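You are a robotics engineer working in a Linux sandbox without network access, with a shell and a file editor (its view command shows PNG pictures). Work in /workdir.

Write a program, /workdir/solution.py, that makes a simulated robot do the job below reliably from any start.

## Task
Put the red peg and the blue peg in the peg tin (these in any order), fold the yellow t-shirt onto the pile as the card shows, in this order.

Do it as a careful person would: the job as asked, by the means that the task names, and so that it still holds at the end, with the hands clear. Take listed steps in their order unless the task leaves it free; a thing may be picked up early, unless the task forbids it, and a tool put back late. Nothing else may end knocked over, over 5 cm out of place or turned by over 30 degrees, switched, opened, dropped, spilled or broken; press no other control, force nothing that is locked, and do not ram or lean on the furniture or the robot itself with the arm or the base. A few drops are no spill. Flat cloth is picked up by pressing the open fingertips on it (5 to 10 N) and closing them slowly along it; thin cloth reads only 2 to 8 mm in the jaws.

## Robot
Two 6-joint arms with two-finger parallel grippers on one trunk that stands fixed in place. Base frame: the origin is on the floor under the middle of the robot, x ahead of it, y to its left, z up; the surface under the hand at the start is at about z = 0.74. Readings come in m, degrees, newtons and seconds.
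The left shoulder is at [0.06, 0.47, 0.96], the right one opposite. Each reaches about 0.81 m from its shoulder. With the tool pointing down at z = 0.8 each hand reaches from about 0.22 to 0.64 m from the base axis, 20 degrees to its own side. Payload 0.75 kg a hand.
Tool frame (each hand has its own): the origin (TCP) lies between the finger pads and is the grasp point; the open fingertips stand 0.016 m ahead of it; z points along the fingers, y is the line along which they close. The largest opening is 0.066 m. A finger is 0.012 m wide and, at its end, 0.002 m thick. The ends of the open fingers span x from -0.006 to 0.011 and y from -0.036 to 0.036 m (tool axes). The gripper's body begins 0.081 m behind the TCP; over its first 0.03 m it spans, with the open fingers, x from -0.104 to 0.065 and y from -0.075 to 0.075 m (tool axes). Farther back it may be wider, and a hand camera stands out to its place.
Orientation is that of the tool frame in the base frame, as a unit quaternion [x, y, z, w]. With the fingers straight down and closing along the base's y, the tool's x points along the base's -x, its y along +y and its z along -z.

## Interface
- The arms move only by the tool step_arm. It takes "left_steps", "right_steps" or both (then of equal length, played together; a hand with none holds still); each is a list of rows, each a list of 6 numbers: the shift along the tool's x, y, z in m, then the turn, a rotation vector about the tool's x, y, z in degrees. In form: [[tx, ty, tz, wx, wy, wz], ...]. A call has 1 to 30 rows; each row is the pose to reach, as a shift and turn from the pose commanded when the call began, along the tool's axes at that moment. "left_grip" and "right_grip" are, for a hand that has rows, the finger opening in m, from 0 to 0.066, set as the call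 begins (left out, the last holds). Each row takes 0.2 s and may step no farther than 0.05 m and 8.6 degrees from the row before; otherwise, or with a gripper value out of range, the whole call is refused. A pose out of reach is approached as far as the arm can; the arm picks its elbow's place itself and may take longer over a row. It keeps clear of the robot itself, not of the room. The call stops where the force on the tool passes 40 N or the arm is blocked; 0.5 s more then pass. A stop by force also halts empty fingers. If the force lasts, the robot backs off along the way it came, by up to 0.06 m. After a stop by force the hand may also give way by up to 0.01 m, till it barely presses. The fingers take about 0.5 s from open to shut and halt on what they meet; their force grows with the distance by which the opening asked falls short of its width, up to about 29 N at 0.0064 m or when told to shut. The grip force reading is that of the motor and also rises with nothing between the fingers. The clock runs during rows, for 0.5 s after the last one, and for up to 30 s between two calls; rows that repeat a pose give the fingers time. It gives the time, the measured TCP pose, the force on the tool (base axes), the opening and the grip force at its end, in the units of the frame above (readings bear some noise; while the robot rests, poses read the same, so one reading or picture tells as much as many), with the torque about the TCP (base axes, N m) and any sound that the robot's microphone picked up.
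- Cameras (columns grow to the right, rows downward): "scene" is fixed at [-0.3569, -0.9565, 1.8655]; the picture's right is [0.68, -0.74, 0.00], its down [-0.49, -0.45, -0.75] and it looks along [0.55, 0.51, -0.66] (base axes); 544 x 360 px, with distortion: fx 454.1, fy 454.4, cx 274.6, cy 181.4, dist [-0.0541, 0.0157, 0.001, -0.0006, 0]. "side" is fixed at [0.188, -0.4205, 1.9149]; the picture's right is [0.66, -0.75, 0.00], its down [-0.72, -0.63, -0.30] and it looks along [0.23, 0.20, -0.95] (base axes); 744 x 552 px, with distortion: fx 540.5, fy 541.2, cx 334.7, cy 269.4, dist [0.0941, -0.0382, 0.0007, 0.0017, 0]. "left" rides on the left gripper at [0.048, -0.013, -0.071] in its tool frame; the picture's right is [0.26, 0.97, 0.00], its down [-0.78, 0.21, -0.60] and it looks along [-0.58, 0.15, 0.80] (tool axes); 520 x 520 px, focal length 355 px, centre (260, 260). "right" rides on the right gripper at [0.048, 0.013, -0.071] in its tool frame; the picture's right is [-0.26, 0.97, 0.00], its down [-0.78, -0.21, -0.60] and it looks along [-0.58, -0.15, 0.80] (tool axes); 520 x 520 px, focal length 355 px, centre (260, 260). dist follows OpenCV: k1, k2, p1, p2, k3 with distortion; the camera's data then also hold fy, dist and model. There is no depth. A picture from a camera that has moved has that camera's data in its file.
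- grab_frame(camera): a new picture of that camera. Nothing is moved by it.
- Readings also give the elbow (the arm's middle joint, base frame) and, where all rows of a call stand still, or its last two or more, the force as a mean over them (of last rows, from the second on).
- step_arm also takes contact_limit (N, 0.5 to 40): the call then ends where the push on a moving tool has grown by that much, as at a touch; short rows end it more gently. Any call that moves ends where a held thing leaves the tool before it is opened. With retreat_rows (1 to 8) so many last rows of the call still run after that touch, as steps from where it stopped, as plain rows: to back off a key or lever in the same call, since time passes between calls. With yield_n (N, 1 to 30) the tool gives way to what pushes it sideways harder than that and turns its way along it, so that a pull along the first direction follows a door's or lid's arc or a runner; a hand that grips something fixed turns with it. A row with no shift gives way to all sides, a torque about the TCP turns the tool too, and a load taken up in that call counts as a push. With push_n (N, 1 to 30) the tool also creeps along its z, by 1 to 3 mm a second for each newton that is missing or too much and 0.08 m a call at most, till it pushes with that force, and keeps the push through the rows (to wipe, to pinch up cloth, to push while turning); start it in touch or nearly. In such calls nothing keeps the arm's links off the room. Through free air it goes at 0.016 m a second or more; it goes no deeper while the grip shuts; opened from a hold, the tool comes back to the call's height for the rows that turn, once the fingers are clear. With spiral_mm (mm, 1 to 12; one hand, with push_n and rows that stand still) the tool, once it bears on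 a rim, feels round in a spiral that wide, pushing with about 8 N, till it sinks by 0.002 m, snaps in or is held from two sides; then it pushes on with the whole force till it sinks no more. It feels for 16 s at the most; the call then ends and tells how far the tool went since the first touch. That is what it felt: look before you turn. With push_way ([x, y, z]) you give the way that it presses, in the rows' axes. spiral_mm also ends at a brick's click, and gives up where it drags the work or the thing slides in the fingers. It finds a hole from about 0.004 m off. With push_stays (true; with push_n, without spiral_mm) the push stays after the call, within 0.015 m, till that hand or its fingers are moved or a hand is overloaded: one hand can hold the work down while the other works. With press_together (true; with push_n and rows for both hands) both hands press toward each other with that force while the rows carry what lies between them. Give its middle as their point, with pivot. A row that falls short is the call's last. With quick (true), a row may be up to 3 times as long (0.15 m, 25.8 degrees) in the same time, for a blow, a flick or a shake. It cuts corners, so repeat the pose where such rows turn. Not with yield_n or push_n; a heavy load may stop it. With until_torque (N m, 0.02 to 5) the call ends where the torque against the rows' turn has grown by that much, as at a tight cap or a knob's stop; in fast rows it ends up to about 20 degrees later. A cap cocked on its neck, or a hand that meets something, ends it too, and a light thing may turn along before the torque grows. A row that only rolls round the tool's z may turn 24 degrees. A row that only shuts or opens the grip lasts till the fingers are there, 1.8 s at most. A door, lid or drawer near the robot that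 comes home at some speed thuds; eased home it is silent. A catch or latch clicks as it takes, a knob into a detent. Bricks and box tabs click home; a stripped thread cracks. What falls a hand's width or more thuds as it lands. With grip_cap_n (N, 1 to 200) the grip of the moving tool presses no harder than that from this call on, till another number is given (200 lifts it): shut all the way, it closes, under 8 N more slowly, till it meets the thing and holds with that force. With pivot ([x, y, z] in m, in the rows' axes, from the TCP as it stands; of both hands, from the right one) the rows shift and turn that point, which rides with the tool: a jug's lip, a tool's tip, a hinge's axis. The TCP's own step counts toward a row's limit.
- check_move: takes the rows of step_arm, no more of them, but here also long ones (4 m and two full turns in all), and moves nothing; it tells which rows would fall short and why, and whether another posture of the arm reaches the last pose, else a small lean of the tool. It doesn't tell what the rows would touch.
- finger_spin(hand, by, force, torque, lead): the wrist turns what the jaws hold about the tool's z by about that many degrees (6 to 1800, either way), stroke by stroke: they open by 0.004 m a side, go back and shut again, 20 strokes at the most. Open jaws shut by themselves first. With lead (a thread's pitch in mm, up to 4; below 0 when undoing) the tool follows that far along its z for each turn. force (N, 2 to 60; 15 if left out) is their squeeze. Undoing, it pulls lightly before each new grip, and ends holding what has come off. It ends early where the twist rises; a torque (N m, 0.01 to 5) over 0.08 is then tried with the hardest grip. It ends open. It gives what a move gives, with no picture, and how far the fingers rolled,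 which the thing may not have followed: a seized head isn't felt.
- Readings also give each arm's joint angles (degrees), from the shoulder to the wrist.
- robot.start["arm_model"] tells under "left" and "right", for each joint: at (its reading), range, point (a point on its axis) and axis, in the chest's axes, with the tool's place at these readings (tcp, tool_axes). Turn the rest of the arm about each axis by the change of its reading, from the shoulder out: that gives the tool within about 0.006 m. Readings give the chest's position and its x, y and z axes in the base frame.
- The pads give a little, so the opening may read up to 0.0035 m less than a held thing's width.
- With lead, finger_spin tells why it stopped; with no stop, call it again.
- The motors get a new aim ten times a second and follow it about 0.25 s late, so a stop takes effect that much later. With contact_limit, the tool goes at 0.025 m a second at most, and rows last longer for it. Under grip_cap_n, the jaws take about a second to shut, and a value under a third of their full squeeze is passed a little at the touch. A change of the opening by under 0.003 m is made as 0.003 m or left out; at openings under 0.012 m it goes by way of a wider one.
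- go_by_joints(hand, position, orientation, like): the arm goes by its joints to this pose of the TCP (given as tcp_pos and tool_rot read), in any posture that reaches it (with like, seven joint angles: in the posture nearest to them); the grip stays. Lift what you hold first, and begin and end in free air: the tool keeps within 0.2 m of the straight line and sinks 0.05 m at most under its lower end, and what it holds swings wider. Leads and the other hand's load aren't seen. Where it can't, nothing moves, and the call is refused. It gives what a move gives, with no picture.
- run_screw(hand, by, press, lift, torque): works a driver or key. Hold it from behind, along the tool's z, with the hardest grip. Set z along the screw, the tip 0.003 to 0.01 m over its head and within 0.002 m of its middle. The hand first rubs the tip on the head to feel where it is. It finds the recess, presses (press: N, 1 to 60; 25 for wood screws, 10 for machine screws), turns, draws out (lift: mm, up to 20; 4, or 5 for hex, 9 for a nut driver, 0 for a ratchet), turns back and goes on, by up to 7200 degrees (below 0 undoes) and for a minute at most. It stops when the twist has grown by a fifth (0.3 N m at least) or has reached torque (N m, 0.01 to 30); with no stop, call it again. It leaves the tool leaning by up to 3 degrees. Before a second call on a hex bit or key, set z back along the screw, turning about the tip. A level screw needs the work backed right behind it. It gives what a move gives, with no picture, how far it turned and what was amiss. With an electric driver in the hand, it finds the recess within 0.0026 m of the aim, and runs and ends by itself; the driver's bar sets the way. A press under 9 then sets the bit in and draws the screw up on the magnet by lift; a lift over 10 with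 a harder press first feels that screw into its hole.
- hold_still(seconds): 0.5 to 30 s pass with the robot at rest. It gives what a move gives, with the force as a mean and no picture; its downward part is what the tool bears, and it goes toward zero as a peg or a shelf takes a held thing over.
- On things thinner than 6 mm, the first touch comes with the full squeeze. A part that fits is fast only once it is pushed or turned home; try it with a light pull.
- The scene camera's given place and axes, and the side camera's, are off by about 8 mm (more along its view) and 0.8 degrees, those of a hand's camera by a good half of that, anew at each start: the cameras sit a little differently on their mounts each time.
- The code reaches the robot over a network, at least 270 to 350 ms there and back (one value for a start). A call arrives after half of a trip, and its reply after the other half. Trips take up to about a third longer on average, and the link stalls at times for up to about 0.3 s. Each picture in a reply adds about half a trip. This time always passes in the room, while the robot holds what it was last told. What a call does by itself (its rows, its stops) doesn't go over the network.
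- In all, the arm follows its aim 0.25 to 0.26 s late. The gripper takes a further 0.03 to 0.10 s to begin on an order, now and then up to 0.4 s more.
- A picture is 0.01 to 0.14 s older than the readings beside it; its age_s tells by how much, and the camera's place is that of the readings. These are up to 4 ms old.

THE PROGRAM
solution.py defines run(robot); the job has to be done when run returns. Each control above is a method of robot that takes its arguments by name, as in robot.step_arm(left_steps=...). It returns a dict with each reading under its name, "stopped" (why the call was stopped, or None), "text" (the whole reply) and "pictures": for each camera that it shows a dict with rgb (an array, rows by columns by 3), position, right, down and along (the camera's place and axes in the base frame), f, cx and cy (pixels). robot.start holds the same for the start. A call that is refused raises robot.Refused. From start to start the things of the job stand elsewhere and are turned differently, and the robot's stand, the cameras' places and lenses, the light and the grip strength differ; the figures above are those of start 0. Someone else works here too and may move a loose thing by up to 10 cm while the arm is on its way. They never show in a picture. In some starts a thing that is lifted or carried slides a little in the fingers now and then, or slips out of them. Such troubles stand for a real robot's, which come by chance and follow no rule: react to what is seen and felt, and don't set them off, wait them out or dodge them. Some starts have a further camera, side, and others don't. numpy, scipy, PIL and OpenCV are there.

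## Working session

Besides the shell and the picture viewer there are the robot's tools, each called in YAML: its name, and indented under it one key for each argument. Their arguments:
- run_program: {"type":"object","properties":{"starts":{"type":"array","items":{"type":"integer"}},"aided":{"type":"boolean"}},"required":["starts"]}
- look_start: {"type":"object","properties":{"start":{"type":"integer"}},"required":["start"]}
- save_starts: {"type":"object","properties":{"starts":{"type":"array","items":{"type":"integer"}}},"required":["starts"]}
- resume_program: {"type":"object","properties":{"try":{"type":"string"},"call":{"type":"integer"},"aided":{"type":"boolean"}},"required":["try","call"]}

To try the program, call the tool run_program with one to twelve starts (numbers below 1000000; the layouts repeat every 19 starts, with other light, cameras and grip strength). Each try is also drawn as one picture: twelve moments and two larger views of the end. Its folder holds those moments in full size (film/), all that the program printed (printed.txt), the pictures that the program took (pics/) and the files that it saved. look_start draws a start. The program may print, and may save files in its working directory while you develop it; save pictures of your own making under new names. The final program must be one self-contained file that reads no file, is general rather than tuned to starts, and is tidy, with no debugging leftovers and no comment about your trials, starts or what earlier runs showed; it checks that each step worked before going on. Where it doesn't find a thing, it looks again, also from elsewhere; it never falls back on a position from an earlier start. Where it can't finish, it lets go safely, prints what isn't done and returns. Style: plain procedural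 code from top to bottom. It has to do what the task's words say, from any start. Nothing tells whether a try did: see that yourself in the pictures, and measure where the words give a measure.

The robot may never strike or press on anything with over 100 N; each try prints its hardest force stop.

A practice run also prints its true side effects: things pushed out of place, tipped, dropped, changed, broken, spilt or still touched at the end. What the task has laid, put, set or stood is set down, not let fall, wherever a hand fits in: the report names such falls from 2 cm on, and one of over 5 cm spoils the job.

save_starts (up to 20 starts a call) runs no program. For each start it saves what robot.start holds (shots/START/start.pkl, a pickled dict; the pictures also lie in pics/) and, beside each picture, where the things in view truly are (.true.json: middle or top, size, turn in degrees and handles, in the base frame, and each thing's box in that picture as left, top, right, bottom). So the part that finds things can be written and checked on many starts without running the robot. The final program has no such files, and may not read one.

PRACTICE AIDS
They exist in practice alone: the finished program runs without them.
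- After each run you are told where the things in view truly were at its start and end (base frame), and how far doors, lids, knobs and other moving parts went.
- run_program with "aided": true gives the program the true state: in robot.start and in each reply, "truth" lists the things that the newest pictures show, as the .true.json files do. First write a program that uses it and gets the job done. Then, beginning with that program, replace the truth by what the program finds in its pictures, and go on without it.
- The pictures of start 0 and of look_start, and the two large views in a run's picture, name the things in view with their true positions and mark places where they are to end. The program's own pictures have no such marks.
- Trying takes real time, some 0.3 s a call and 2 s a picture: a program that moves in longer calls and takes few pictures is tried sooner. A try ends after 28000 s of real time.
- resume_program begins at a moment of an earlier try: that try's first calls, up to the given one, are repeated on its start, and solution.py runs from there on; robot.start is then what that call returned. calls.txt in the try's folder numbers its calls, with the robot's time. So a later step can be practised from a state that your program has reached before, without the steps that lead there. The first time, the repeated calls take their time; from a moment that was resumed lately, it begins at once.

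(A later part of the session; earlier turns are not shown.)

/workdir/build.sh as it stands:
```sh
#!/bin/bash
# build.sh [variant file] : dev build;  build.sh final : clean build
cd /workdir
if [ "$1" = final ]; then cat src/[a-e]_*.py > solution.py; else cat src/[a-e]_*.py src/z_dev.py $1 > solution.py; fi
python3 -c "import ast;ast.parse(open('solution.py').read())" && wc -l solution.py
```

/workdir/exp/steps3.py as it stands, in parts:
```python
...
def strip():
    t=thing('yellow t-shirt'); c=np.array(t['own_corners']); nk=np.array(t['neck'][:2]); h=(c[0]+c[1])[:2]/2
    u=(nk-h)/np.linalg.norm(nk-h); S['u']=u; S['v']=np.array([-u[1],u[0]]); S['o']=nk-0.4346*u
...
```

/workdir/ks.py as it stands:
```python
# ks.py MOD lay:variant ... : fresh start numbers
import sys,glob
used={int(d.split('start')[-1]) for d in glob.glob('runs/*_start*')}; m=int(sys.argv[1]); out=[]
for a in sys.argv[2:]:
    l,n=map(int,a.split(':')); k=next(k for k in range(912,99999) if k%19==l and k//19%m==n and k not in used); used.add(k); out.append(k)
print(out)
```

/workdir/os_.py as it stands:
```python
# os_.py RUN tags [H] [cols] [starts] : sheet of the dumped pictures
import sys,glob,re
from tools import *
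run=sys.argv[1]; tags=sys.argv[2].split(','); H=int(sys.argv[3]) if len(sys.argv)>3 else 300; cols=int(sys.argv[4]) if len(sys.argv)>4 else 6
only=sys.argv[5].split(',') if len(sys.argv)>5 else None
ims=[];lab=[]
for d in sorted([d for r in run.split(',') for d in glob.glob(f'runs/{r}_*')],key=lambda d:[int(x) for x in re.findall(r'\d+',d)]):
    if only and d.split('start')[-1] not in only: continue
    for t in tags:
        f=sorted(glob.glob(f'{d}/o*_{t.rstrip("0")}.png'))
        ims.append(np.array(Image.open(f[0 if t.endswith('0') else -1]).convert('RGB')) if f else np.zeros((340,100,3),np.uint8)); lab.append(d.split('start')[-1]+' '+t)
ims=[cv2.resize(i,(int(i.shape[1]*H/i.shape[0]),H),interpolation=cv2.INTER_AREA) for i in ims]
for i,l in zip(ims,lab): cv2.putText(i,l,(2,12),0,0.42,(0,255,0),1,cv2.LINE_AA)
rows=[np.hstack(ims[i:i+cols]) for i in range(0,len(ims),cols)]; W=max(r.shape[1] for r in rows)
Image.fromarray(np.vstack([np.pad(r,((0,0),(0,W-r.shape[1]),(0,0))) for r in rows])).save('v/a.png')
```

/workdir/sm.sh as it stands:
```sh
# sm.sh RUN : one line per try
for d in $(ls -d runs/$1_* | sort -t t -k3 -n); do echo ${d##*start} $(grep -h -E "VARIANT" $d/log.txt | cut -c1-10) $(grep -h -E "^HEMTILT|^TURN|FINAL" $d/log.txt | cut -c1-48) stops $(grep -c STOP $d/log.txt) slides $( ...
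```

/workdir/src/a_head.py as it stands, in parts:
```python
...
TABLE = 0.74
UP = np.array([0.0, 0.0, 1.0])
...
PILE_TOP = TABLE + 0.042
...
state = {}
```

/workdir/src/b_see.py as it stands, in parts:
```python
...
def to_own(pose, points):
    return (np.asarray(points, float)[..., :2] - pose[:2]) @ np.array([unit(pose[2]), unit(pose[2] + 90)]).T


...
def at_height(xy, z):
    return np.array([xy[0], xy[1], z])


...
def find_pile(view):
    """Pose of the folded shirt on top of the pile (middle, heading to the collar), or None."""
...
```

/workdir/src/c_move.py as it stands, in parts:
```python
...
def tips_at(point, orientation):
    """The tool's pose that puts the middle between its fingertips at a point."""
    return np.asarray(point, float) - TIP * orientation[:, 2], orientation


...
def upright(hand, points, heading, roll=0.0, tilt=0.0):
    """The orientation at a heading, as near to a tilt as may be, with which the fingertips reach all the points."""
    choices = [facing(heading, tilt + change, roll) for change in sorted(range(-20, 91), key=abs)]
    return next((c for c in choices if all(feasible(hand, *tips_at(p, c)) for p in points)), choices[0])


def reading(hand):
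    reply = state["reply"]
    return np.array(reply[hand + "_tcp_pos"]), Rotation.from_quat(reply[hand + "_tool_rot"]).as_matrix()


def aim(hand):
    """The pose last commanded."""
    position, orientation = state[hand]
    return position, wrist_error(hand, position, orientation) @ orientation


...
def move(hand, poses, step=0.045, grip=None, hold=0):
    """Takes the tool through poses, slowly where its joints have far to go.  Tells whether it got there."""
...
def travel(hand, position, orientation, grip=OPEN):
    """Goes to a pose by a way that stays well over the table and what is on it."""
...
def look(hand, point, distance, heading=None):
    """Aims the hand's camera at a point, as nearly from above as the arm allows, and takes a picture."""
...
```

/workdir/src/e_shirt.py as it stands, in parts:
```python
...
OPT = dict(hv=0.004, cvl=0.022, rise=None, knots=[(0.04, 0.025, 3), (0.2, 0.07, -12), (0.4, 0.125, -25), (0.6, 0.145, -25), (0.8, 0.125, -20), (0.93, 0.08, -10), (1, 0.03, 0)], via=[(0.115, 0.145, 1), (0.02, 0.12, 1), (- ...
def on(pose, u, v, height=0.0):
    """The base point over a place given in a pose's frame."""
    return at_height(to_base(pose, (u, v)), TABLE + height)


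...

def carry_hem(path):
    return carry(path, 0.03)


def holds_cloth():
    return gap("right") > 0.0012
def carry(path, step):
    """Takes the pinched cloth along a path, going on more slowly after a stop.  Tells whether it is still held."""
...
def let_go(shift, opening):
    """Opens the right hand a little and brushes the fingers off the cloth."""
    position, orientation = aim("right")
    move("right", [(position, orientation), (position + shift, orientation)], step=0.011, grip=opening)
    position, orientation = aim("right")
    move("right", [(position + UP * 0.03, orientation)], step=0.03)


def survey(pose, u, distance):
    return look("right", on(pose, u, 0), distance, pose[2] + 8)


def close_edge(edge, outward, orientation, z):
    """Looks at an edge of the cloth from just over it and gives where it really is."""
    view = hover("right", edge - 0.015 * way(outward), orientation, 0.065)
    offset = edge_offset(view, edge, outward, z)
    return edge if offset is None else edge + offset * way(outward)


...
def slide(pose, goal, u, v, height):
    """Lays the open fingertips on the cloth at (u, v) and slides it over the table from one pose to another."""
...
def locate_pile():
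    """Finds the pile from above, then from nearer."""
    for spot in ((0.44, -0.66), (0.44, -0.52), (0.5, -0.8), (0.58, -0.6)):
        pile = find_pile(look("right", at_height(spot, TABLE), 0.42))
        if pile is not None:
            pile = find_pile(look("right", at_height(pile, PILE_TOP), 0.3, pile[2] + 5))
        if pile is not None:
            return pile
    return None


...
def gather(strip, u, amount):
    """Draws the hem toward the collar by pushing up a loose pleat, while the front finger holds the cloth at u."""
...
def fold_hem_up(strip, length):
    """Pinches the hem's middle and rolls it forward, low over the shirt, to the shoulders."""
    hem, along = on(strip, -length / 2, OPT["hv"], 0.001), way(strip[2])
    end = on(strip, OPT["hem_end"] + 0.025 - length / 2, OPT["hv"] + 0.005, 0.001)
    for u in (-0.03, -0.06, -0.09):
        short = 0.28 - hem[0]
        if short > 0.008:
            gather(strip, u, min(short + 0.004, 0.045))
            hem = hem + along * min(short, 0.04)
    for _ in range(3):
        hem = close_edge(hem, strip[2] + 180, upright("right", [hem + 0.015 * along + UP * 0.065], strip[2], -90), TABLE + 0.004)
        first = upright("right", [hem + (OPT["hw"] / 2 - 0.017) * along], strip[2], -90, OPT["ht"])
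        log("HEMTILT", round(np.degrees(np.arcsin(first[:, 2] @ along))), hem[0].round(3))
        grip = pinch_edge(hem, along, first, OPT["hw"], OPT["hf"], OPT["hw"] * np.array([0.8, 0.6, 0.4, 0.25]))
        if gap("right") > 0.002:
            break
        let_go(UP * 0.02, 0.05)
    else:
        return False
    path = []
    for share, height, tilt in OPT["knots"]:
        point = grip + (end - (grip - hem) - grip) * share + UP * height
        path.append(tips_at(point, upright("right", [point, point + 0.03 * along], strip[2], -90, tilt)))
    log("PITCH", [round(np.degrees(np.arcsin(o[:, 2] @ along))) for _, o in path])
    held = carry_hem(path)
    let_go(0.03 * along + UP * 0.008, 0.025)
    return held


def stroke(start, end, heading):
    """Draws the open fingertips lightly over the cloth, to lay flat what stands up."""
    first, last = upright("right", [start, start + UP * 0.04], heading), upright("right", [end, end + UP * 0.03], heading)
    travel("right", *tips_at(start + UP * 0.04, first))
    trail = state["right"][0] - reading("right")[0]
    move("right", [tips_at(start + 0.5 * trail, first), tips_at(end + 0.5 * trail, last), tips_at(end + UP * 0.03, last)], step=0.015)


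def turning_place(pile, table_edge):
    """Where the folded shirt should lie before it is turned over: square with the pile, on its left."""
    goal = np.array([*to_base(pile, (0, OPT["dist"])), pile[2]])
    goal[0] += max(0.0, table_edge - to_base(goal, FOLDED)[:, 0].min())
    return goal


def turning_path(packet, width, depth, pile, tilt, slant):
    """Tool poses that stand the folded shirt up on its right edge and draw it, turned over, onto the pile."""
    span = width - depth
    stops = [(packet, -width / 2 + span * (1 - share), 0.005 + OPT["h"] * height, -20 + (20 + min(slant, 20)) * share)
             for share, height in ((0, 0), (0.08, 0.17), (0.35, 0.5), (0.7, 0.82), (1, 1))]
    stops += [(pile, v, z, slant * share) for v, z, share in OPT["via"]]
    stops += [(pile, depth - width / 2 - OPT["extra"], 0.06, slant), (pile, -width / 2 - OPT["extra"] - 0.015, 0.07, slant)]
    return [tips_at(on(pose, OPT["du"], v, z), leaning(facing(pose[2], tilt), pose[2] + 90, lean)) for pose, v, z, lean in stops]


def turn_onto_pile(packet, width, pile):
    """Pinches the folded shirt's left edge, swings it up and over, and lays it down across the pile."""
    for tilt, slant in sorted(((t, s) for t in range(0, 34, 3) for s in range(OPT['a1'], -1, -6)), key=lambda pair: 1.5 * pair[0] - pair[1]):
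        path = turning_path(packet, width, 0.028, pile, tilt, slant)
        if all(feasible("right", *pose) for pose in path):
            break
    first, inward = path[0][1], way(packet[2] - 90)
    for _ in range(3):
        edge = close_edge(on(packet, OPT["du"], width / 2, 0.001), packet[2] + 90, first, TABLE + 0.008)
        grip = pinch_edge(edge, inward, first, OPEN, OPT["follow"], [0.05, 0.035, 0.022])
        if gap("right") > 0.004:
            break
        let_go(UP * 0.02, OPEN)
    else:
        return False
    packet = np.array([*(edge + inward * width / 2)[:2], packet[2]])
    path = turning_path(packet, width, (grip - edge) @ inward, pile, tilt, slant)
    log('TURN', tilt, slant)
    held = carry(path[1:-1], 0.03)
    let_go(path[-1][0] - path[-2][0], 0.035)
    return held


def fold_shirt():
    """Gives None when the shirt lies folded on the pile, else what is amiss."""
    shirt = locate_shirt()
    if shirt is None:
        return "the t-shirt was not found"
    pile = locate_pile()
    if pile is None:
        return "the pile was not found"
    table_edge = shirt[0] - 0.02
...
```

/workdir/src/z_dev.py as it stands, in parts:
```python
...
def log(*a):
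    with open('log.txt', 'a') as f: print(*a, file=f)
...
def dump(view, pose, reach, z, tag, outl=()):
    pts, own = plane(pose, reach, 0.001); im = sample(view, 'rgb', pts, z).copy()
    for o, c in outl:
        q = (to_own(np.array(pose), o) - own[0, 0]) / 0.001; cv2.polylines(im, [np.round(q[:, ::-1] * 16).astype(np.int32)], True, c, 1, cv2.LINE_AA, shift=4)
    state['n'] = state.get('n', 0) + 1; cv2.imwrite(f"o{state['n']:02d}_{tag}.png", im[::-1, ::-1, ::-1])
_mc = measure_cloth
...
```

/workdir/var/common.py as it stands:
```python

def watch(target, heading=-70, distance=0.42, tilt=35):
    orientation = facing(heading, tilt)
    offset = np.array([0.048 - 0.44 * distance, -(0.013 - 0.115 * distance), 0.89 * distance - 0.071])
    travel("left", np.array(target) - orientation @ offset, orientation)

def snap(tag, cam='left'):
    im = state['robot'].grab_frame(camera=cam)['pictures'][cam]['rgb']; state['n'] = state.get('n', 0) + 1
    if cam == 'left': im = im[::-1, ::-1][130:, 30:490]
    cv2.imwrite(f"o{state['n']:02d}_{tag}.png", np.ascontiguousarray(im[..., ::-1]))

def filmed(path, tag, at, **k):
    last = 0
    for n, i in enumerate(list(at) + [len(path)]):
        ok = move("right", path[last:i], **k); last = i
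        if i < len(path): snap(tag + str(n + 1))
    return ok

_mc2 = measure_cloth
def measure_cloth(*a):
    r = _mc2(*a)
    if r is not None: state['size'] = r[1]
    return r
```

View /workdir/v/a.png

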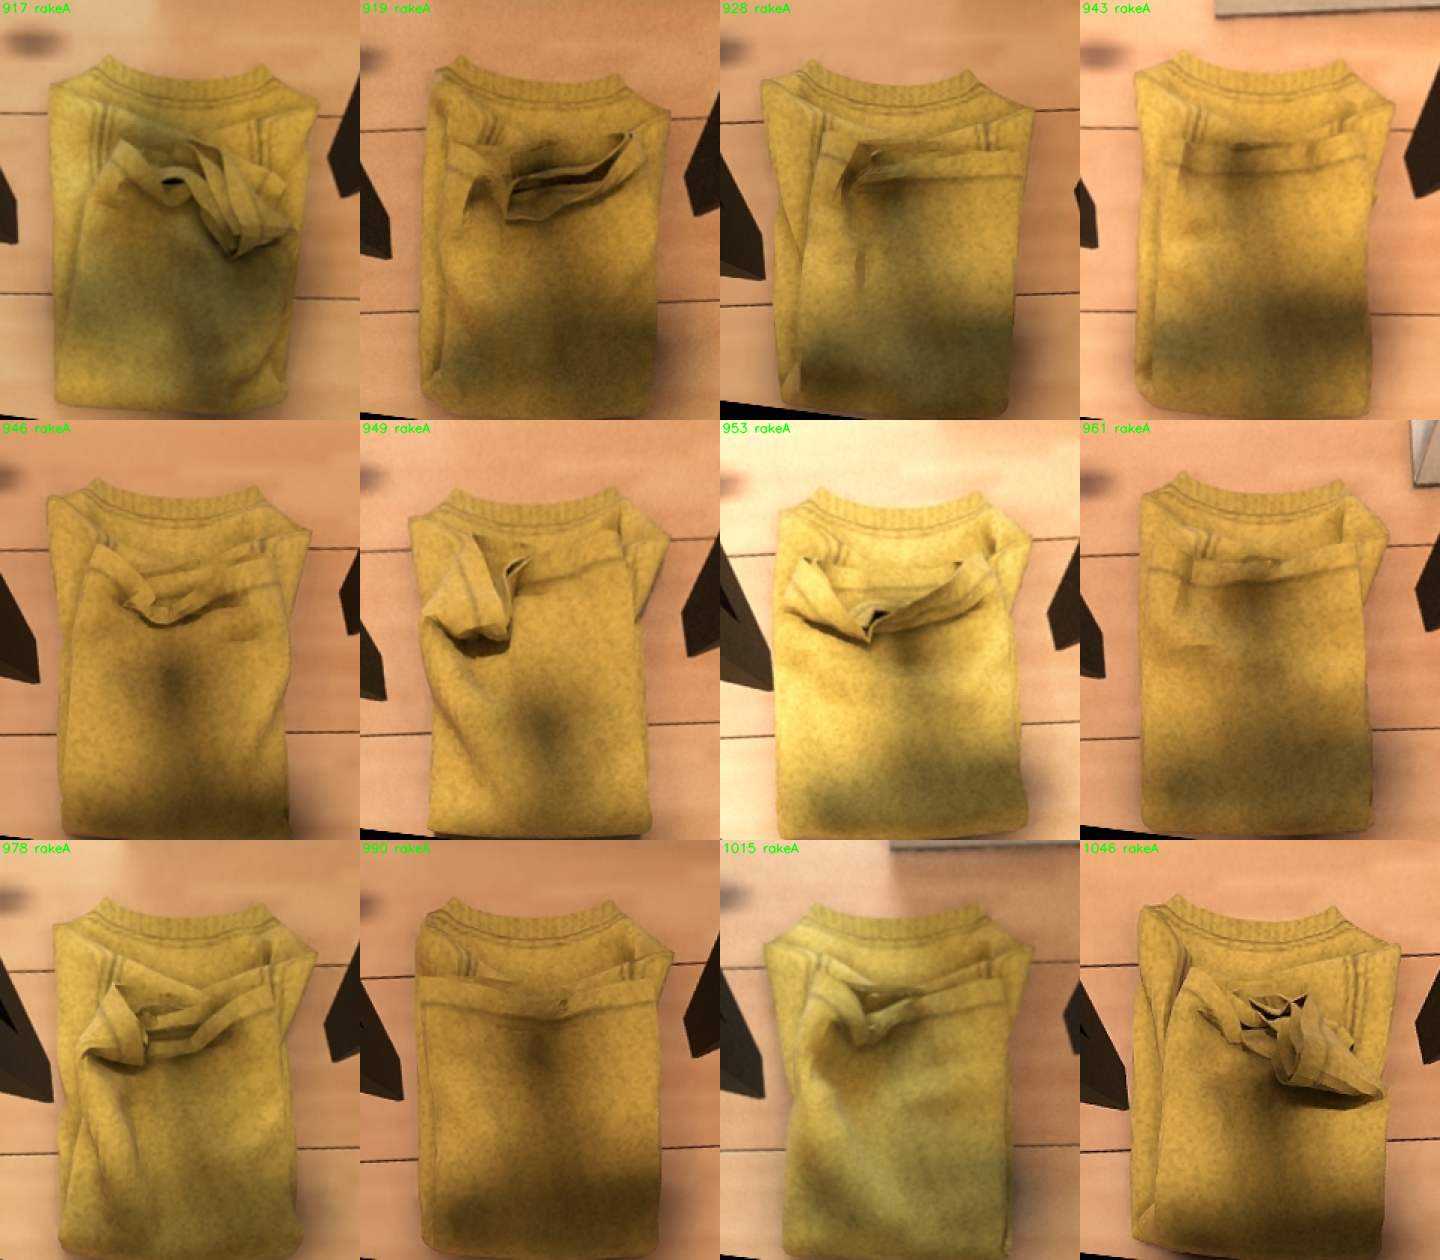

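```bash
cd /workdir; python3 - <<'E'
import re
s=open('src/e_shirt.py').read()
s=s.replace('''    move("right", [(position + UP * 0.03, orientation)], step=0.03)
''','''    move("right", [(position + UP * 0.05, orientation)], step=0.03)
''')
s=s.replace('''def carry_hem(path):
    return carry(path, 0.03)


''','')
s=s.replace('''    held = carry_hem(path)
    let_go(0.03 * along + UP * 0.008, 0.025)
    return held
''','''    held = carry(path, 0.03)
    beyond = point + OPT["brush"][0] * along + UP * OPT["brush"][1]
    last = upright("right", [beyond, beyond + UP * 0.05], strip[2], -90)
    move("right", [aim("right"), tips_at(beyond, last)], step=0.011, grip=0.025)
    move("right", [tips_at(beyond + UP * 0.05, last)], step=0.03)
    return held
''')
a=s.index('def stroke('); b=s.index('def turning_place(')
s=s[:a]+'''def comb(packet, v, height):
    """Draws the open fingertips lightly over the folded shirt toward its collar, to lay flat what stands up."""
    points = [on(packet, u, v, height + z) for u, z in ((-0.11, 0.045), (-0.08, 0.022), (-0.05, 0.008), (-0.02, 0.0),
                                                         (0.015, 0.0), (0.055, 0.0), (0.1, 0.0), (0.115, 0.04))]
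    orientation = upright("right", points, packet[2])
    travel("right", *tips_at(points[0], orientation))
    for point in points[1:]:
        trail = state["right"][0] - reading("right")[0]
        move("right", [tips_at(point + trail, orientation)], step=0.015)


'''+s[b:]
s=s.replace('''    return [tips_at(on(pose, OPT["du"], v, z), leaning''','''    return [tips_at(on(pose, OPT["du"] * (pose is pile), v, z), leaning''')
s=s.replace('on(packet, OPT["du"], width / 2, 0.001)','on(packet, 0, width / 2, 0.001)')
s=s.replace('du=0.0,','du=0.006, brush=(0.03, 0.008),')
s=s.replace('''    stops += [(pile, depth - width / 2 - OPT["extra"], 0.06, slant), (pile, -width / 2 - OPT["extra"] - 0.015, 0.07, slant)]''','''    edge = -width / 2 - OPT["extra"] + 0.0005 * (18 - slant)
    stops += [(pile, edge + depth, 0.06, slant), (pile, edge - 0.015, 0.07, slant)]''')
s=s.replace('''    for u in (-0.03, -0.06, -0.09):
        short = 0.28 - hem[0]
        if short > 0.008:
            gather(strip, u, min(short + 0.004, 0.045))
            hem = hem + along * min(short, 0.04)
''','''    for u in (-0.03, -0.06, -0.09, -0.045):
        short = 0.28 - hem[0]
        if short > 0.008:
            gather(strip, u, min(short + 0.004, 0.045))
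            hem = hem + along * min(short, 0.04)
            if short < 0.048:
                hem = close_edge(hem, strip[2] + 180, upright("right", [hem + 0.015 * along + UP * 0.065], strip[2], -90), TABLE + 0.004)
                if hem[0] > 0.264:
                    break
''')
s=s.replace('''    pile = find_pile(look("right", at_height(pile, PILE_TOP), 0.3, pile[2] + 5))
    if pile is None:
        pile = locate_pile()
    if not turn''','''    packet, size = tidy(packet, size, goal)
    pile = find_pile(look("right", at_height(pile, PILE_TOP), 0.3, pile[2] + 5))
    if pile is None:
        pile = locate_pile()
    if not turn''')
s=s.replace('''def fold_shirt():''','''def tidy(packet, size, goal):
    return packet, size


def fold_shirt():''')
open('src/e_shirt.py','w').write(s)
E
cat > var/v11.py <<'E'

def tidy(packet, size, goal):
    for n, z in enumerate((0.031, 0.026, 0.021)):
        comb(packet, 0, z)
        v = survey(packet, 0, 0.33)
        dump(v, packet, (0.14, 0.12), TABLE + 0.015, 'rake' + 'ABCD'[n])
        new, size, _ = _mc(v, TABLE + 0.012, packet)
        log('COMB', z, (to_own(packet, new) * 1000).round(), (size * 1000).round())
        packet = new
    if np.linalg.norm(goal[:2] - packet[:2]) > 0.03 or abs(goal[2] - packet[2]) > 10:
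        slide(packet, goal, 0, 0, 0.006)
        packet, size, _ = measure_cloth(survey(goal, 0, 0.36), TABLE + 0.012, goal)
    return packet, size

def variant():
    n = K // 19 % 2
    OPT.update(brush=((0.03, 0.008), (0.06, 0.0))[n])
    log('VARIANT', n, OPT)
E
./build.sh "var/common.py var/v11.py"; python3 ks.py 2 0:0 1:1 2:0 3:1 4:0 5:1 6:0 7:1 8:0 9:1 18:0 12:1
```

```text
1043 solution.py
[1064, 1084, 1142, 972, 916, 1126, 956, 938, 920, 1016, 1120, 1019]
```

run_program:
  starts: [1064,1084,1142,972,916,1126,956,938,920,1016,1120,1019]

```text
start 1064: the program ran to its end; ended at 348 s after 227 calls; force stops 0; side effects: none; picture: runs/025_start1064/film.png
truly, at the start (base frame, m): red peg middle [0.324, 0.203, 0.748], turned -159.0 degrees; wash tin top [0.395, 0.07, 0.744], turned -90.0 degrees; blue peg middle [0.28, 0.014, 0.748], turned 105.0 degrees; yellow t-shirt middle [0.431, -0.28, 0.742], its own corners (two of the hem, then the upper outer ends) [[0.209, -0.458, 0.742], [0.191, -0.126, 0.742], [0.533, -0.022, 0.743], [0.559, -0.526, 0.743]], the middle of its top edge [0.634, -0.269, 0.742], 100% lying open; peg tin middle [0.395, 0.07, 0.757], turned -90.0 degrees
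truly, at the end (base frame, m): red peg middle [0.366, 0.069, 0.752], turned -92.0 degrees; wash tin top [0.39, 0.068, 0.744], turned -92.0 degrees; blue peg middle [0.398, 0.066, 0.752], turned 88.0 degrees; yellow t-shirt middle [0.332, -0.708, 0.796], its own corners (two of the hem, then the upper outer ends) [[0.4, -0.733, 0.79], [0.399, -0.73, 0.794], [0.39, -0.666, 0.79], [0.373, -0.768, 0.8]], the middle of its top edge [0.45, -0.705, 0.783], 27% lying open; folded blue t-shirt middle [0.344, -0.709, 0.771], turned -105.0 degrees; folded green t-shirt middle [0.354, -0.709, 0.75], turned -108.0 degrees
Not done: the blue peg is not in the tin.

start 1084: the program ran to its end; ended at 330 s after 204 calls; force stops 0; side effects: none; picture: runs/025_start1084/film.png
truly, at the start (base frame, m): red peg middle [0.322, 0.293, 0.748], turned -81.0 degrees; wash tin top [0.445, 0.22, 0.744], turned -90.0 degrees; blue peg middle [0.41, 0.106, 0.748], turned 21.0 degrees; yellow t-shirt middle [0.481, -0.13, 0.742], its own corners (two of the hem, then the upper outer ends) [[0.259, -0.308, 0.742], [0.241, 0.024, 0.742], [0.583, 0.128, 0.743], [0.609, -0.376, 0.743]], the middle of its top edge [0.684, -0.119, 0.742], 100% lying open; peg tin middle [0.445, 0.22, 0.757], turned -90.0 degrees
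truly, at the end (base frame, m): red peg middle [0.417, 0.226, 0.752], turned -87.0 degrees; wash tin top [0.442, 0.222, 0.744], turned -87.0 degrees; blue peg middle [0.448, 0.219, 0.752], turned 93.0 degrees; yellow t-shirt middle [0.365, -0.51, 0.796], its own corners (two of the hem, then the upper outer ends) [[0.441, -0.526, 0.79], [0.444, -0.505, 0.797], [0.426, -0.494, 0.794], [0.412, -0.561, 0.798]], the middle of its top edge [0.479, -0.501, 0.783], 24% lying open; folded blue t-shirt middle [0.393, -0.515, 0.771], turned -94.0 degrees; folded green t-shirt middle [0.402, -0.515, 0.75], turned -97.0 degrees; peg tin middle [0.442, 0.222, 0.757], turned -87.0 degrees

start 1142: the program ran to its end; ended at 316 s after 184 calls; force stops 0; side effects: none; picture: runs/025_start1142/film.png
truly, at the start (base frame, m): red peg middle [0.291, 0.068, 0.748], turned -33.0 degrees; wash tin top [0.445, 0.12, 0.744], turned -90.0 degrees; blue peg middle [0.454, 0.281, 0.748], turned 5.0 degrees; yellow t-shirt middle [0.481, -0.23, 0.742], its own corners (two of the hem, then the upper outer ends) [[0.259, -0.408, 0.742], [0.241, -0.076, 0.742], [0.583, 0.028, 0.743], [0.609, -0.476, 0.743]], the middle of its top edge [0.684, -0.219, 0.742], 100% lying open; peg tin middle [0.445, 0.12, 0.757], turned -90.0 degrees
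truly, at the end (base frame, m): red peg middle [0.454, 0.103, 0.752], turned -87.0 degrees; wash tin top [0.449, 0.115, 0.744], turned -89.0 degrees; blue peg middle [0.448, 0.093, 0.775], turned 90.0 degrees; yellow t-shirt middle [0.377, -0.635, 0.795], its own corners (two of the hem, then the upper outer ends) [[0.461, -0.592, 0.789], [0.454, -0.655, 0.79], [0.428, -0.582, 0.791], [0.423, -0.677, 0.798]], the middle of its top edge [0.495, -0.635, 0.782], 27% lying open; folded blue t-shirt middle [0.379, -0.637, 0.771], turned -93.0 degrees; folded green t-shirt middle [0.389, -0.637, 0.75], turned -96.0 degrees; peg tin middle [0.449, 0.115, 0.757], turned -89.0 degrees

start 972: the program ran to its end; ended at 290 s after 181 calls; force stops 0; side effects: none; picture: runs/025_start972/film.png
truly, at the start (base frame, m): red peg middle [0.315, -0.003, 0.748], turned -79.0 degrees; wash tin top [0.495, 0.07, 0.744], turned -90.0 degrees; blue peg middle [0.382, 0.029, 0.748], turned -129.0 degrees; yellow t-shirt middle [0.531, -0.28, 0.742], its own corners (two of the hem, then the upper outer ends) [[0.309, -0.458, 0.742], [0.291, -0.126, 0.742], [0.633, -0.022, 0.743], [0.659, -0.526, 0.743]], the middle of its top edge [0.734, -0.269, 0.742], 100% lying open; peg tin middle [0.495, 0.07, 0.757], turned -90.0 degrees
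truly, at the end (base frame, m): red peg middle [0.466, 0.074, 0.752], turned -91.0 degrees; wash tin top [0.489, 0.072, 0.744], turned -91.0 degrees; blue peg middle [0.497, 0.073, 0.752], turned -88.0 degrees; yellow t-shirt middle [0.519, -0.681, 0.795], its own corners (two of the hem, then the upper outer ends) [[0.586, -0.653, 0.79], [0.597, -0.654, 0.793], [0.539, -0.605, 0.787], [0.584, -0.697, 0.796]], the middle of its top edge [0.623, -0.622, 0.781], 28% lying open; folded blue t-shirt middle [0.517, -0.669, 0.771], turned -63.0 degrees; folded green t-shirt middle [0.524, -0.664, 0.75], turned -66.0 degrees; folding card middle [0.864, -0.546, 0.873], turned -93.0 degrees

start 916: the program ran to its end; ended at 337 s after 205 calls; force stops 0; side effects: none; picture: runs/025_start916/film.png
truly, at the start (base frame, m): red peg middle [0.369, 0.033, 0.748], turned -163.0 degrees; wash tin top [0.418, 0.176, 0.744], turned -157.0 degrees; blue peg middle [0.268, 0.248, 0.748], turned 170.0 degrees; yellow t-shirt middle [0.481, -0.229, 0.742], its own corners (two of the hem, then the upper outer ends) [[0.259, -0.408, 0.742], [0.241, -0.075, 0.742], [0.583, 0.029, 0.743], [0.609, -0.476, 0.743]], the middle of its top edge [0.684, -0.219, 0.742], 100% lying open; peg tin middle [0.418, 0.176, 0.757], turned -157.0 degrees
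truly, at the end (base frame, m): red peg middle [0.406, 0.202, 0.752], turned -153.0 degrees; wash tin top [0.416, 0.18, 0.744], turned -153.0 degrees; blue peg middle [0.417, 0.173, 0.752], turned -153.0 degrees; yellow t-shirt middle [0.44, -0.653, 0.796], its own corners (two of the hem, then the upper outer ends) [[0.508, -0.693, 0.79], [0.524, -0.676, 0.793], [0.499, -0.625, 0.789], [0.493, -0.699, 0.801]], the middle of its top edge [0.557, -0.648, 0.783], 27% lying open; folded blue t-shirt middle [0.449, -0.641, 0.771], turned -98.0 degrees; folded green t-shirt middle [0.459, -0.644, 0.75], turned -101.0 degrees; peg tin middle [0.416, 0.18, 0.757], turned -153.0 degrees

start 1126: the program ran to its end; ended at 440 s after 302 calls; force stops 0; side effects: none; picture: runs/025_start1126/film.png
truly, at the start (base frame, m): red peg middle [0.276, 0.146, 0.748], turned -151.0 degrees; wash tin top [0.395, 0.02, 0.744], turned -90.0 degrees; blue peg middle [0.255, -0.077, 0.748], turned 26.0 degrees; yellow t-shirt middle [0.431, -0.33, 0.742], its own corners (two of the hem, then the upper outer ends) [[0.209, -0.508, 0.742], [0.191, -0.176, 0.742], [0.533, -0.072, 0.743], [0.559, -0.576, 0.743]], the middle of its top edge [0.634, -0.319, 0.742], 100% lying open; peg tin middle [0.395, 0.02, 0.757], turned -90.0 degrees
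truly, at the end (base frame, m): red peg middle [0.378, 0.018, 0.752], turned -91.0 degrees; wash tin top [0.386, 0.02, 0.744], turned -93.0 degrees; blue peg middle [0.255, -0.077, 0.748], turned 26.0 degrees; yellow t-shirt middle [0.363, -0.755, 0.796], its own corners (two of the hem, then the upper outer ends) [[0.416, -0.64, 0.783], [0.437, -0.7, 0.788], [0.376, -0.685, 0.797], [0.408, -0.793, 0.804]], the middle of its top edge [0.448, -0.709, 0.808], 24% lying open; folded blue t-shirt middle [0.367, -0.737, 0.771], turned -72.0 degrees; folded green t-shirt middle [0.376, -0.726, 0.75], turned -75.0 degrees
Not done: the blue peg is not in the tin.

start 956: the program ran to its end; ended at 330 s after 208 calls; force stops 0; side effects: none; picture: runs/025_start956/film.png
truly, at the start (base frame, m): red peg middle [0.369, 0.118, 0.748], turned -80.0 degrees; wash tin top [0.455, 0.08, 0.744], turned 83.0 degrees; blue peg middle [0.317, 0.175, 0.748], turned -79.0 degrees; yellow t-shirt middle [0.531, -0.279, 0.742], its own corners (two of the hem, then the upper outer ends) [[0.309, -0.458, 0.742], [0.291, -0.125, 0.742], [0.633, -0.021, 0.743], [0.659, -0.525, 0.743]], the middle of its top edge [0.734, -0.269, 0.742], 100% lying open; peg tin middle [0.455, 0.08, 0.757], turned 83.0 degrees
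truly, at the end (base frame, m): red peg middle [0.434, 0.082, 0.752], turned -95.0 degrees; wash tin top [0.458, 0.08, 0.744], turned 85.0 degrees; blue peg middle [0.464, 0.083, 0.752], turned -96.0 degrees; yellow t-shirt middle [0.539, -0.691, 0.795], its own corners (two of the hem, then the upper outer ends) [[0.626, -0.647, 0.787], [0.621, -0.718, 0.787], [0.578, -0.64, 0.791], [0.594, -0.713, 0.794]], the middle of its top edge [0.657, -0.674, 0.783], 28% lying open; folded blue t-shirt middle [0.545, -0.689, 0.771], turned -85.0 degrees; folded green t-shirt middle [0.557, -0.681, 0.75], turned -88.0 degrees
Not done: the blue peg is not in the tin.

start 938: the program ran to its end; ended at 352 s after 216 calls; force stops 0; side effects: none; picture: runs/025_start938/film.png
truly, at the start (base frame, m): red peg middle [0.352, 0.227, 0.748], turned -32.0 degrees; wash tin top [0.445, 0.12, 0.744], turned -90.0 degrees; blue peg middle [0.298, 0.072, 0.748], turned -154.0 degrees; yellow t-shirt middle [0.481, -0.23, 0.742], its own corners (two of the hem, then the upper outer ends) [[0.259, -0.408, 0.742], [0.241, -0.076, 0.742], [0.583, 0.028, 0.743], [0.609, -0.476, 0.743]], the middle of its top edge [0.684, -0.219, 0.742], 100% lying open; peg tin middle [0.445, 0.12, 0.757], turned -90.0 degrees
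truly, at the end (base frame, m): red peg middle [0.412, 0.12, 0.752], turned -88.0 degrees; wash tin top [0.436, 0.122, 0.744], turned -88.0 degrees; blue peg middle [0.444, 0.12, 0.752], turned -87.0 degrees; yellow t-shirt middle [0.435, -0.663, 0.796], its own corners (two of the hem, then the upper outer ends) [[0.515, -0.685, 0.79], [0.511, -0.639, 0.801], [0.46, -0.603, 0.782], [0.495, -0.67, 0.799]], the middle of its top edge [0.542, -0.608, 0.783], 27% lying open; folded blue t-shirt middle [0.446, -0.647, 0.771], turned -76.0 degrees; folded green t-shirt middle [0.456, -0.634, 0.75], turned -78.0 degrees; peg tin middle [0.436, 0.122, 0.757], turned -88.0 degrees
Not done: the blue peg is not in the tin.

start 920: the program ran to its end; ended at 347 s after 211 calls; force stops 0; side effects: none; picture: runs/025_start920/film.png
truly, at the start (base frame, m): red peg middle [0.464, 0.157, 0.748], turned 82.0 degrees; wash tin top [0.352, 0.241, 0.744], turned -9.0 degrees; blue peg middle [0.302, 0.011, 0.748], turned -4.0 degrees; yellow t-shirt middle [0.481, -0.23, 0.742], its own corners (two of the hem, then the upper outer ends) [[0.259, -0.408, 0.742], [0.241, -0.076, 0.742], [0.583, 0.028, 0.743], [0.609, -0.476, 0.743]], the middle of its top edge [0.684, -0.219, 0.742], 100% lying open; peg tin middle [0.352, 0.241, 0.757], turned -9.0 degrees
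truly, at the end (base frame, m): red peg middle [0.345, 0.224, 0.752], turned 174.0 degrees; wash tin top [0.347, 0.236, 0.744], turned -6.0 degrees; blue peg middle [0.353, 0.245, 0.752], turned -5.0 degrees; yellow t-shirt middle [0.386, -0.603, 0.797], its own corners (two of the hem, then the upper outer ends) [[0.461, -0.645, 0.789], [0.458, -0.643, 0.797], [0.452, -0.597, 0.79], [0.399, -0.671, 0.806]], the middle of its top edge [0.492, -0.641, 0.783], 25% lying open; folded blue t-shirt middle [0.397, -0.605, 0.771], turned -116.0 degrees; folded green t-shirt middle [0.406, -0.601, 0.75], turned -119.0 degrees; peg tin middle [0.347, 0.236, 0.757], turned -6.0 degrees
Not done: the blue peg is not in the tin.

start 1016: the program ran to its end; ended at 303 s after 190 calls; force stops 0; side effects: none; picture: runs/025_start1016/film.png
truly, at the start (base frame, m): red peg middle [0.388, 0.013, 0.748], turned 99.0 degrees; wash tin top [0.495, 0.02, 0.744], turned -90.0 degrees; blue peg middle [0.402, 0.18, 0.748], turned -90.0 degrees; yellow t-shirt middle [0.531, -0.33, 0.742], its own corners (two of the hem, then the upper outer ends) [[0.309, -0.508, 0.742], [0.291, -0.176, 0.742], [0.633, -0.072, 0.743], [0.659, -0.576, 0.743]], the middle of its top edge [0.734, -0.319, 0.742], 100% lying open; peg tin middle [0.495, 0.02, 0.757], turned -90.0 degrees
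truly, at the end (base frame, m): red peg middle [0.471, 0.024, 0.752], turned 96.0 degrees; wash tin top [0.488, 0.022, 0.744], turned -88.0 degrees; blue peg middle [0.499, 0.027, 0.752], turned -89.0 degrees; yellow t-shirt middle [0.524, -0.754, 0.796], its own corners (two of the hem, then the upper outer ends) [[0.629, -0.734, 0.787], [0.614, -0.77, 0.793], [0.561, -0.688, 0.802], [0.56, -0.809, 0.796]], the middle of its top edge [0.633, -0.748, 0.788], 26% lying open; folded blue t-shirt middle [0.523, -0.752, 0.771], turned -87.0 degrees; folded green t-shirt middle [0.535, -0.746, 0.75], turned -90.0 degrees
Not done: the blue peg is not in the tin.

start 1120: the program ran to its end; ended at 239 s after 142 calls; force stops 0; side effects: none; picture: runs/025_start1120/film.png
truly, at the start (base frame, m): red peg middle [0.46, 0.207, 0.748], turned 180.0 degrees; wash tin top [0.545, 0.07, 0.744], turned -90.0 degrees; blue peg middle [0.437, 0.078, 0.748], turned 42.0 degrees; yellow t-shirt middle [0.581, -0.279, 0.742], its own corners (two of the hem, then the upper outer ends) [[0.359, -0.458, 0.742], [0.341, -0.125, 0.742], [0.683, -0.021, 0.743], [0.709, -0.525, 0.743]], the middle of its top edge [0.784, -0.269, 0.742], 100% lying open; peg tin middle [0.545, 0.07, 0.757], turned -90.0 degrees
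truly, at the end (base frame, m): red peg middle [0.46, 0.207, 0.748], turned 180.0 degrees; wash tin top [0.545, 0.07, 0.744], turned -90.0 degrees; blue peg middle [0.437, 0.078, 0.748], turned 42.0 degrees; yellow t-shirt middle [0.516, -0.676, 0.796], its own corners (two of the hem, then the upper outer ends) [[0.602, -0.635, 0.791], [0.599, -0.634, 0.801], [0.527, -0.633, 0.79], [0.576, -0.703, 0.797]], the middle of its top edge [0.611, -0.617, 0.791], 25% lying open; folded blue t-shirt middle [0.509, -0.669, 0.771], turned -61.0 degrees; folded green t-shirt middle [0.515, -0.665, 0.75], turned -64.0 degrees
Not done: the red peg is not in the tin.
Not done: the blue peg is not in the tin.

start 1019: the program ran to its end; ended at 326 s after 204 calls; force stops 0; side effects: none; picture: runs/025_start1019/film.png
truly, at the start (base frame, m): red peg middle [0.431, 0.008, 0.748], turned 67.0 degrees; wash tin top [0.326, 0.114, 0.744], turned -177.0 degrees; blue peg middle [0.294, -0.12, 0.748], turned 157.0 degrees; yellow t-shirt middle [0.481, -0.33, 0.742], its own corners (two of the hem, then the upper outer ends) [[0.259, -0.508, 0.742], [0.241, -0.176, 0.742], [0.583, -0.072, 0.743], [0.609, -0.576, 0.743]], the middle of its top edge [0.684, -0.319, 0.742], 100% lying open; peg tin middle [0.326, 0.114, 0.757], turned -177.0 degrees; folded blue t-shirt middle [0.366, -0.677, 0.771], turned -87.0 degrees; folded green t-shirt middle [0.377, -0.671, 0.75], turned -90.0 degrees
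truly, at the end (base frame, m): red peg middle [0.327, 0.141, 0.752], turned 3.0 degrees; wash tin top [0.326, 0.12, 0.744], turned -176.0 degrees; blue peg middle [0.331, 0.112, 0.752], turned -179.0 degrees; yellow t-shirt middle [0.354, -0.665, 0.796], its own corners (two of the hem, then the upper outer ends) [[0.435, -0.615, 0.79], [0.433, -0.665, 0.792], [0.402, -0.605, 0.791], [0.415, -0.702, 0.802]], the middle of its top edge [0.466, -0.667, 0.783], 26% lying open; folded blue t-shirt middle [0.366, -0.677, 0.771], turned -87.0 degrees; folded green t-shirt middle [0.377, -0.671, 0.75], turned -90.0 degrees; peg tin middle [0.326, 0.12, 0.757], turned -176.0 degrees
Not done: the blue peg is not in the tin.
```

```bash
cd /workdir; bash sm.sh 025; for d in runs/025_*; do echo ${d##*start} $(grep -h ^COMB $d/log.txt); done; python3 os_.py 025 packet0,rakeA,rakeB,rakeC,final 250 10
```

```text
916 VARIANT 0 HEMTILT 7 0.268 TURN 0 18 FINAL [ 1. -5.] 0.5 [217. 177.] 0.816 stops 1 slides 2
920 VARIANT 0 HEMTILT 7 0.271 TURN 0 18 FINAL [-3. -1.] -1.5 [206. 179.] 0.933 stops 1 slides 2
938 VARIANT 1 HEMTILT 7 0.273 TURN 0 18 FINAL [-4. -8.] 4.5 [218. 190.] 0.899 stops 0 slides 2
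956 VARIANT 0 HEMTILT 7 0.297 TURN 6 6 FINAL [ 6. -1.] 0.5 [212. 191.] 0.849 stops 1 slides 1
972 VARIANT 1 HEMTILT 7 0.292 TURN 0 0 FINAL [ 6. -7.] 0.0 [216. 181.] 0.845 stops 2 slides 1
1016 VARIANT 1 HEMTILT 7 0.298 TURN 9 0 FINAL [10. -5.] -1.5 [211. 187.] 0.797 stops 1 slides 2
1019 VARIANT 1 HEMTILT 7 0.27 TURN 0 18 FINAL [-1. 11.] 2.0 [213. 176.] 0.956 stops 1 slides 1
1064 VARIANT 0 HEMTILT 7 0.265 TURN 0 18 FINAL [-4. -2.] 5.5 [216. 184.] 0.929 stops 2 slides 2
1084 VARIANT 1 HEMTILT 7 0.27 TURN 0 18 FINAL [-17. 7.] 8.5 [222. 165.] 0.946 stops 1 slides 3
1120 VARIANT 0 HEMTILT 7 0.351 TURN 3 0 FINAL [15. -4.] -4.0 [215. 178.] 0.802 stops 1 slides 1
1126 VARIANT 1 HEMTILT 7 0.271 TURN 0 18 FINAL [ -3. -15.] 9.5 [192. 178.] 0.841 stops 3 slides 2
1142 VARIANT 0 HEMTILT 7 0.272 TURN 0 18 FINAL [7. 2.] 2.5 [218. 184.] 0.85 stops 1 slides 1
1016 COMB 0.031 [-1. 1.] [217. 163.] COMB 0.026 [ 0. -0.] [216. 163.] COMB 0.021 [73. -6.] [214. 165.]
1019 COMB 0.031 [-0. -0.] [231. 165.] COMB 0.026 [ 0. -0.] [231. 165.] COMB 0.021 [1. 0.] [229. 165.]
1064 COMB 0.031 [-0. 1.] [234. 162.] COMB 0.026 [0. 0.] [234. 162.] COMB 0.021 [72. -1.] [229. 164.]
1084 COMB 0.031 [-0. 0.] [236. 162.] COMB 0.026 [0. 0.] [236. 162.] COMB 0.021 [10. 2.] [233. 162.]
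1120 COMB 0.031 [-1. 1.] [221. 165.] COMB 0.026 [-0. 0.] [221. 165.] COMB 0.021 [ 1. -0.] [220. 166.]
1126 COMB 0.031 [3. 0.] [205. 170.] COMB 0.026 [8. 1.] [205. 171.] COMB 0.021 [60. -2.] [206. 171.]
1142 COMB 0.031 [-0. 0.] [236. 162.] COMB 0.026 [-0. -0.] [235. 162.] COMB 0.021 [12. 0.] [233. 163.]
916 COMB 0.031 [-0. -0.] [232. 157.] COMB 0.026 [24. 2.] [229. 157.] COMB 0.021 [92. -3.] [225. 159.]
920 COMB 0.031 [-1. -0.] [227. 166.] COMB 0.026 [59. -3.] [214. 167.] COMB 0.021 [128. 1.] [196. 157.]
938 COMB 0.031 [-0. 0.] [227. 162.] COMB 0.026 [-0. -0.] [226. 162.] COMB 0.021 [88. -2.] [222. 163.]
956 COMB 0.031 [-0. 0.] [226. 171.] COMB 0.026 [ 0. -1.] [226. 172.] COMB 0.021 [14. -1.] [223. 173.]
972 COMB 0.031 [-0. 0.] [228. 170.] COMB 0.026 [-0. 0.] [228. 170.] COMB 0.021 [1. 0.] [227. 170.]
```

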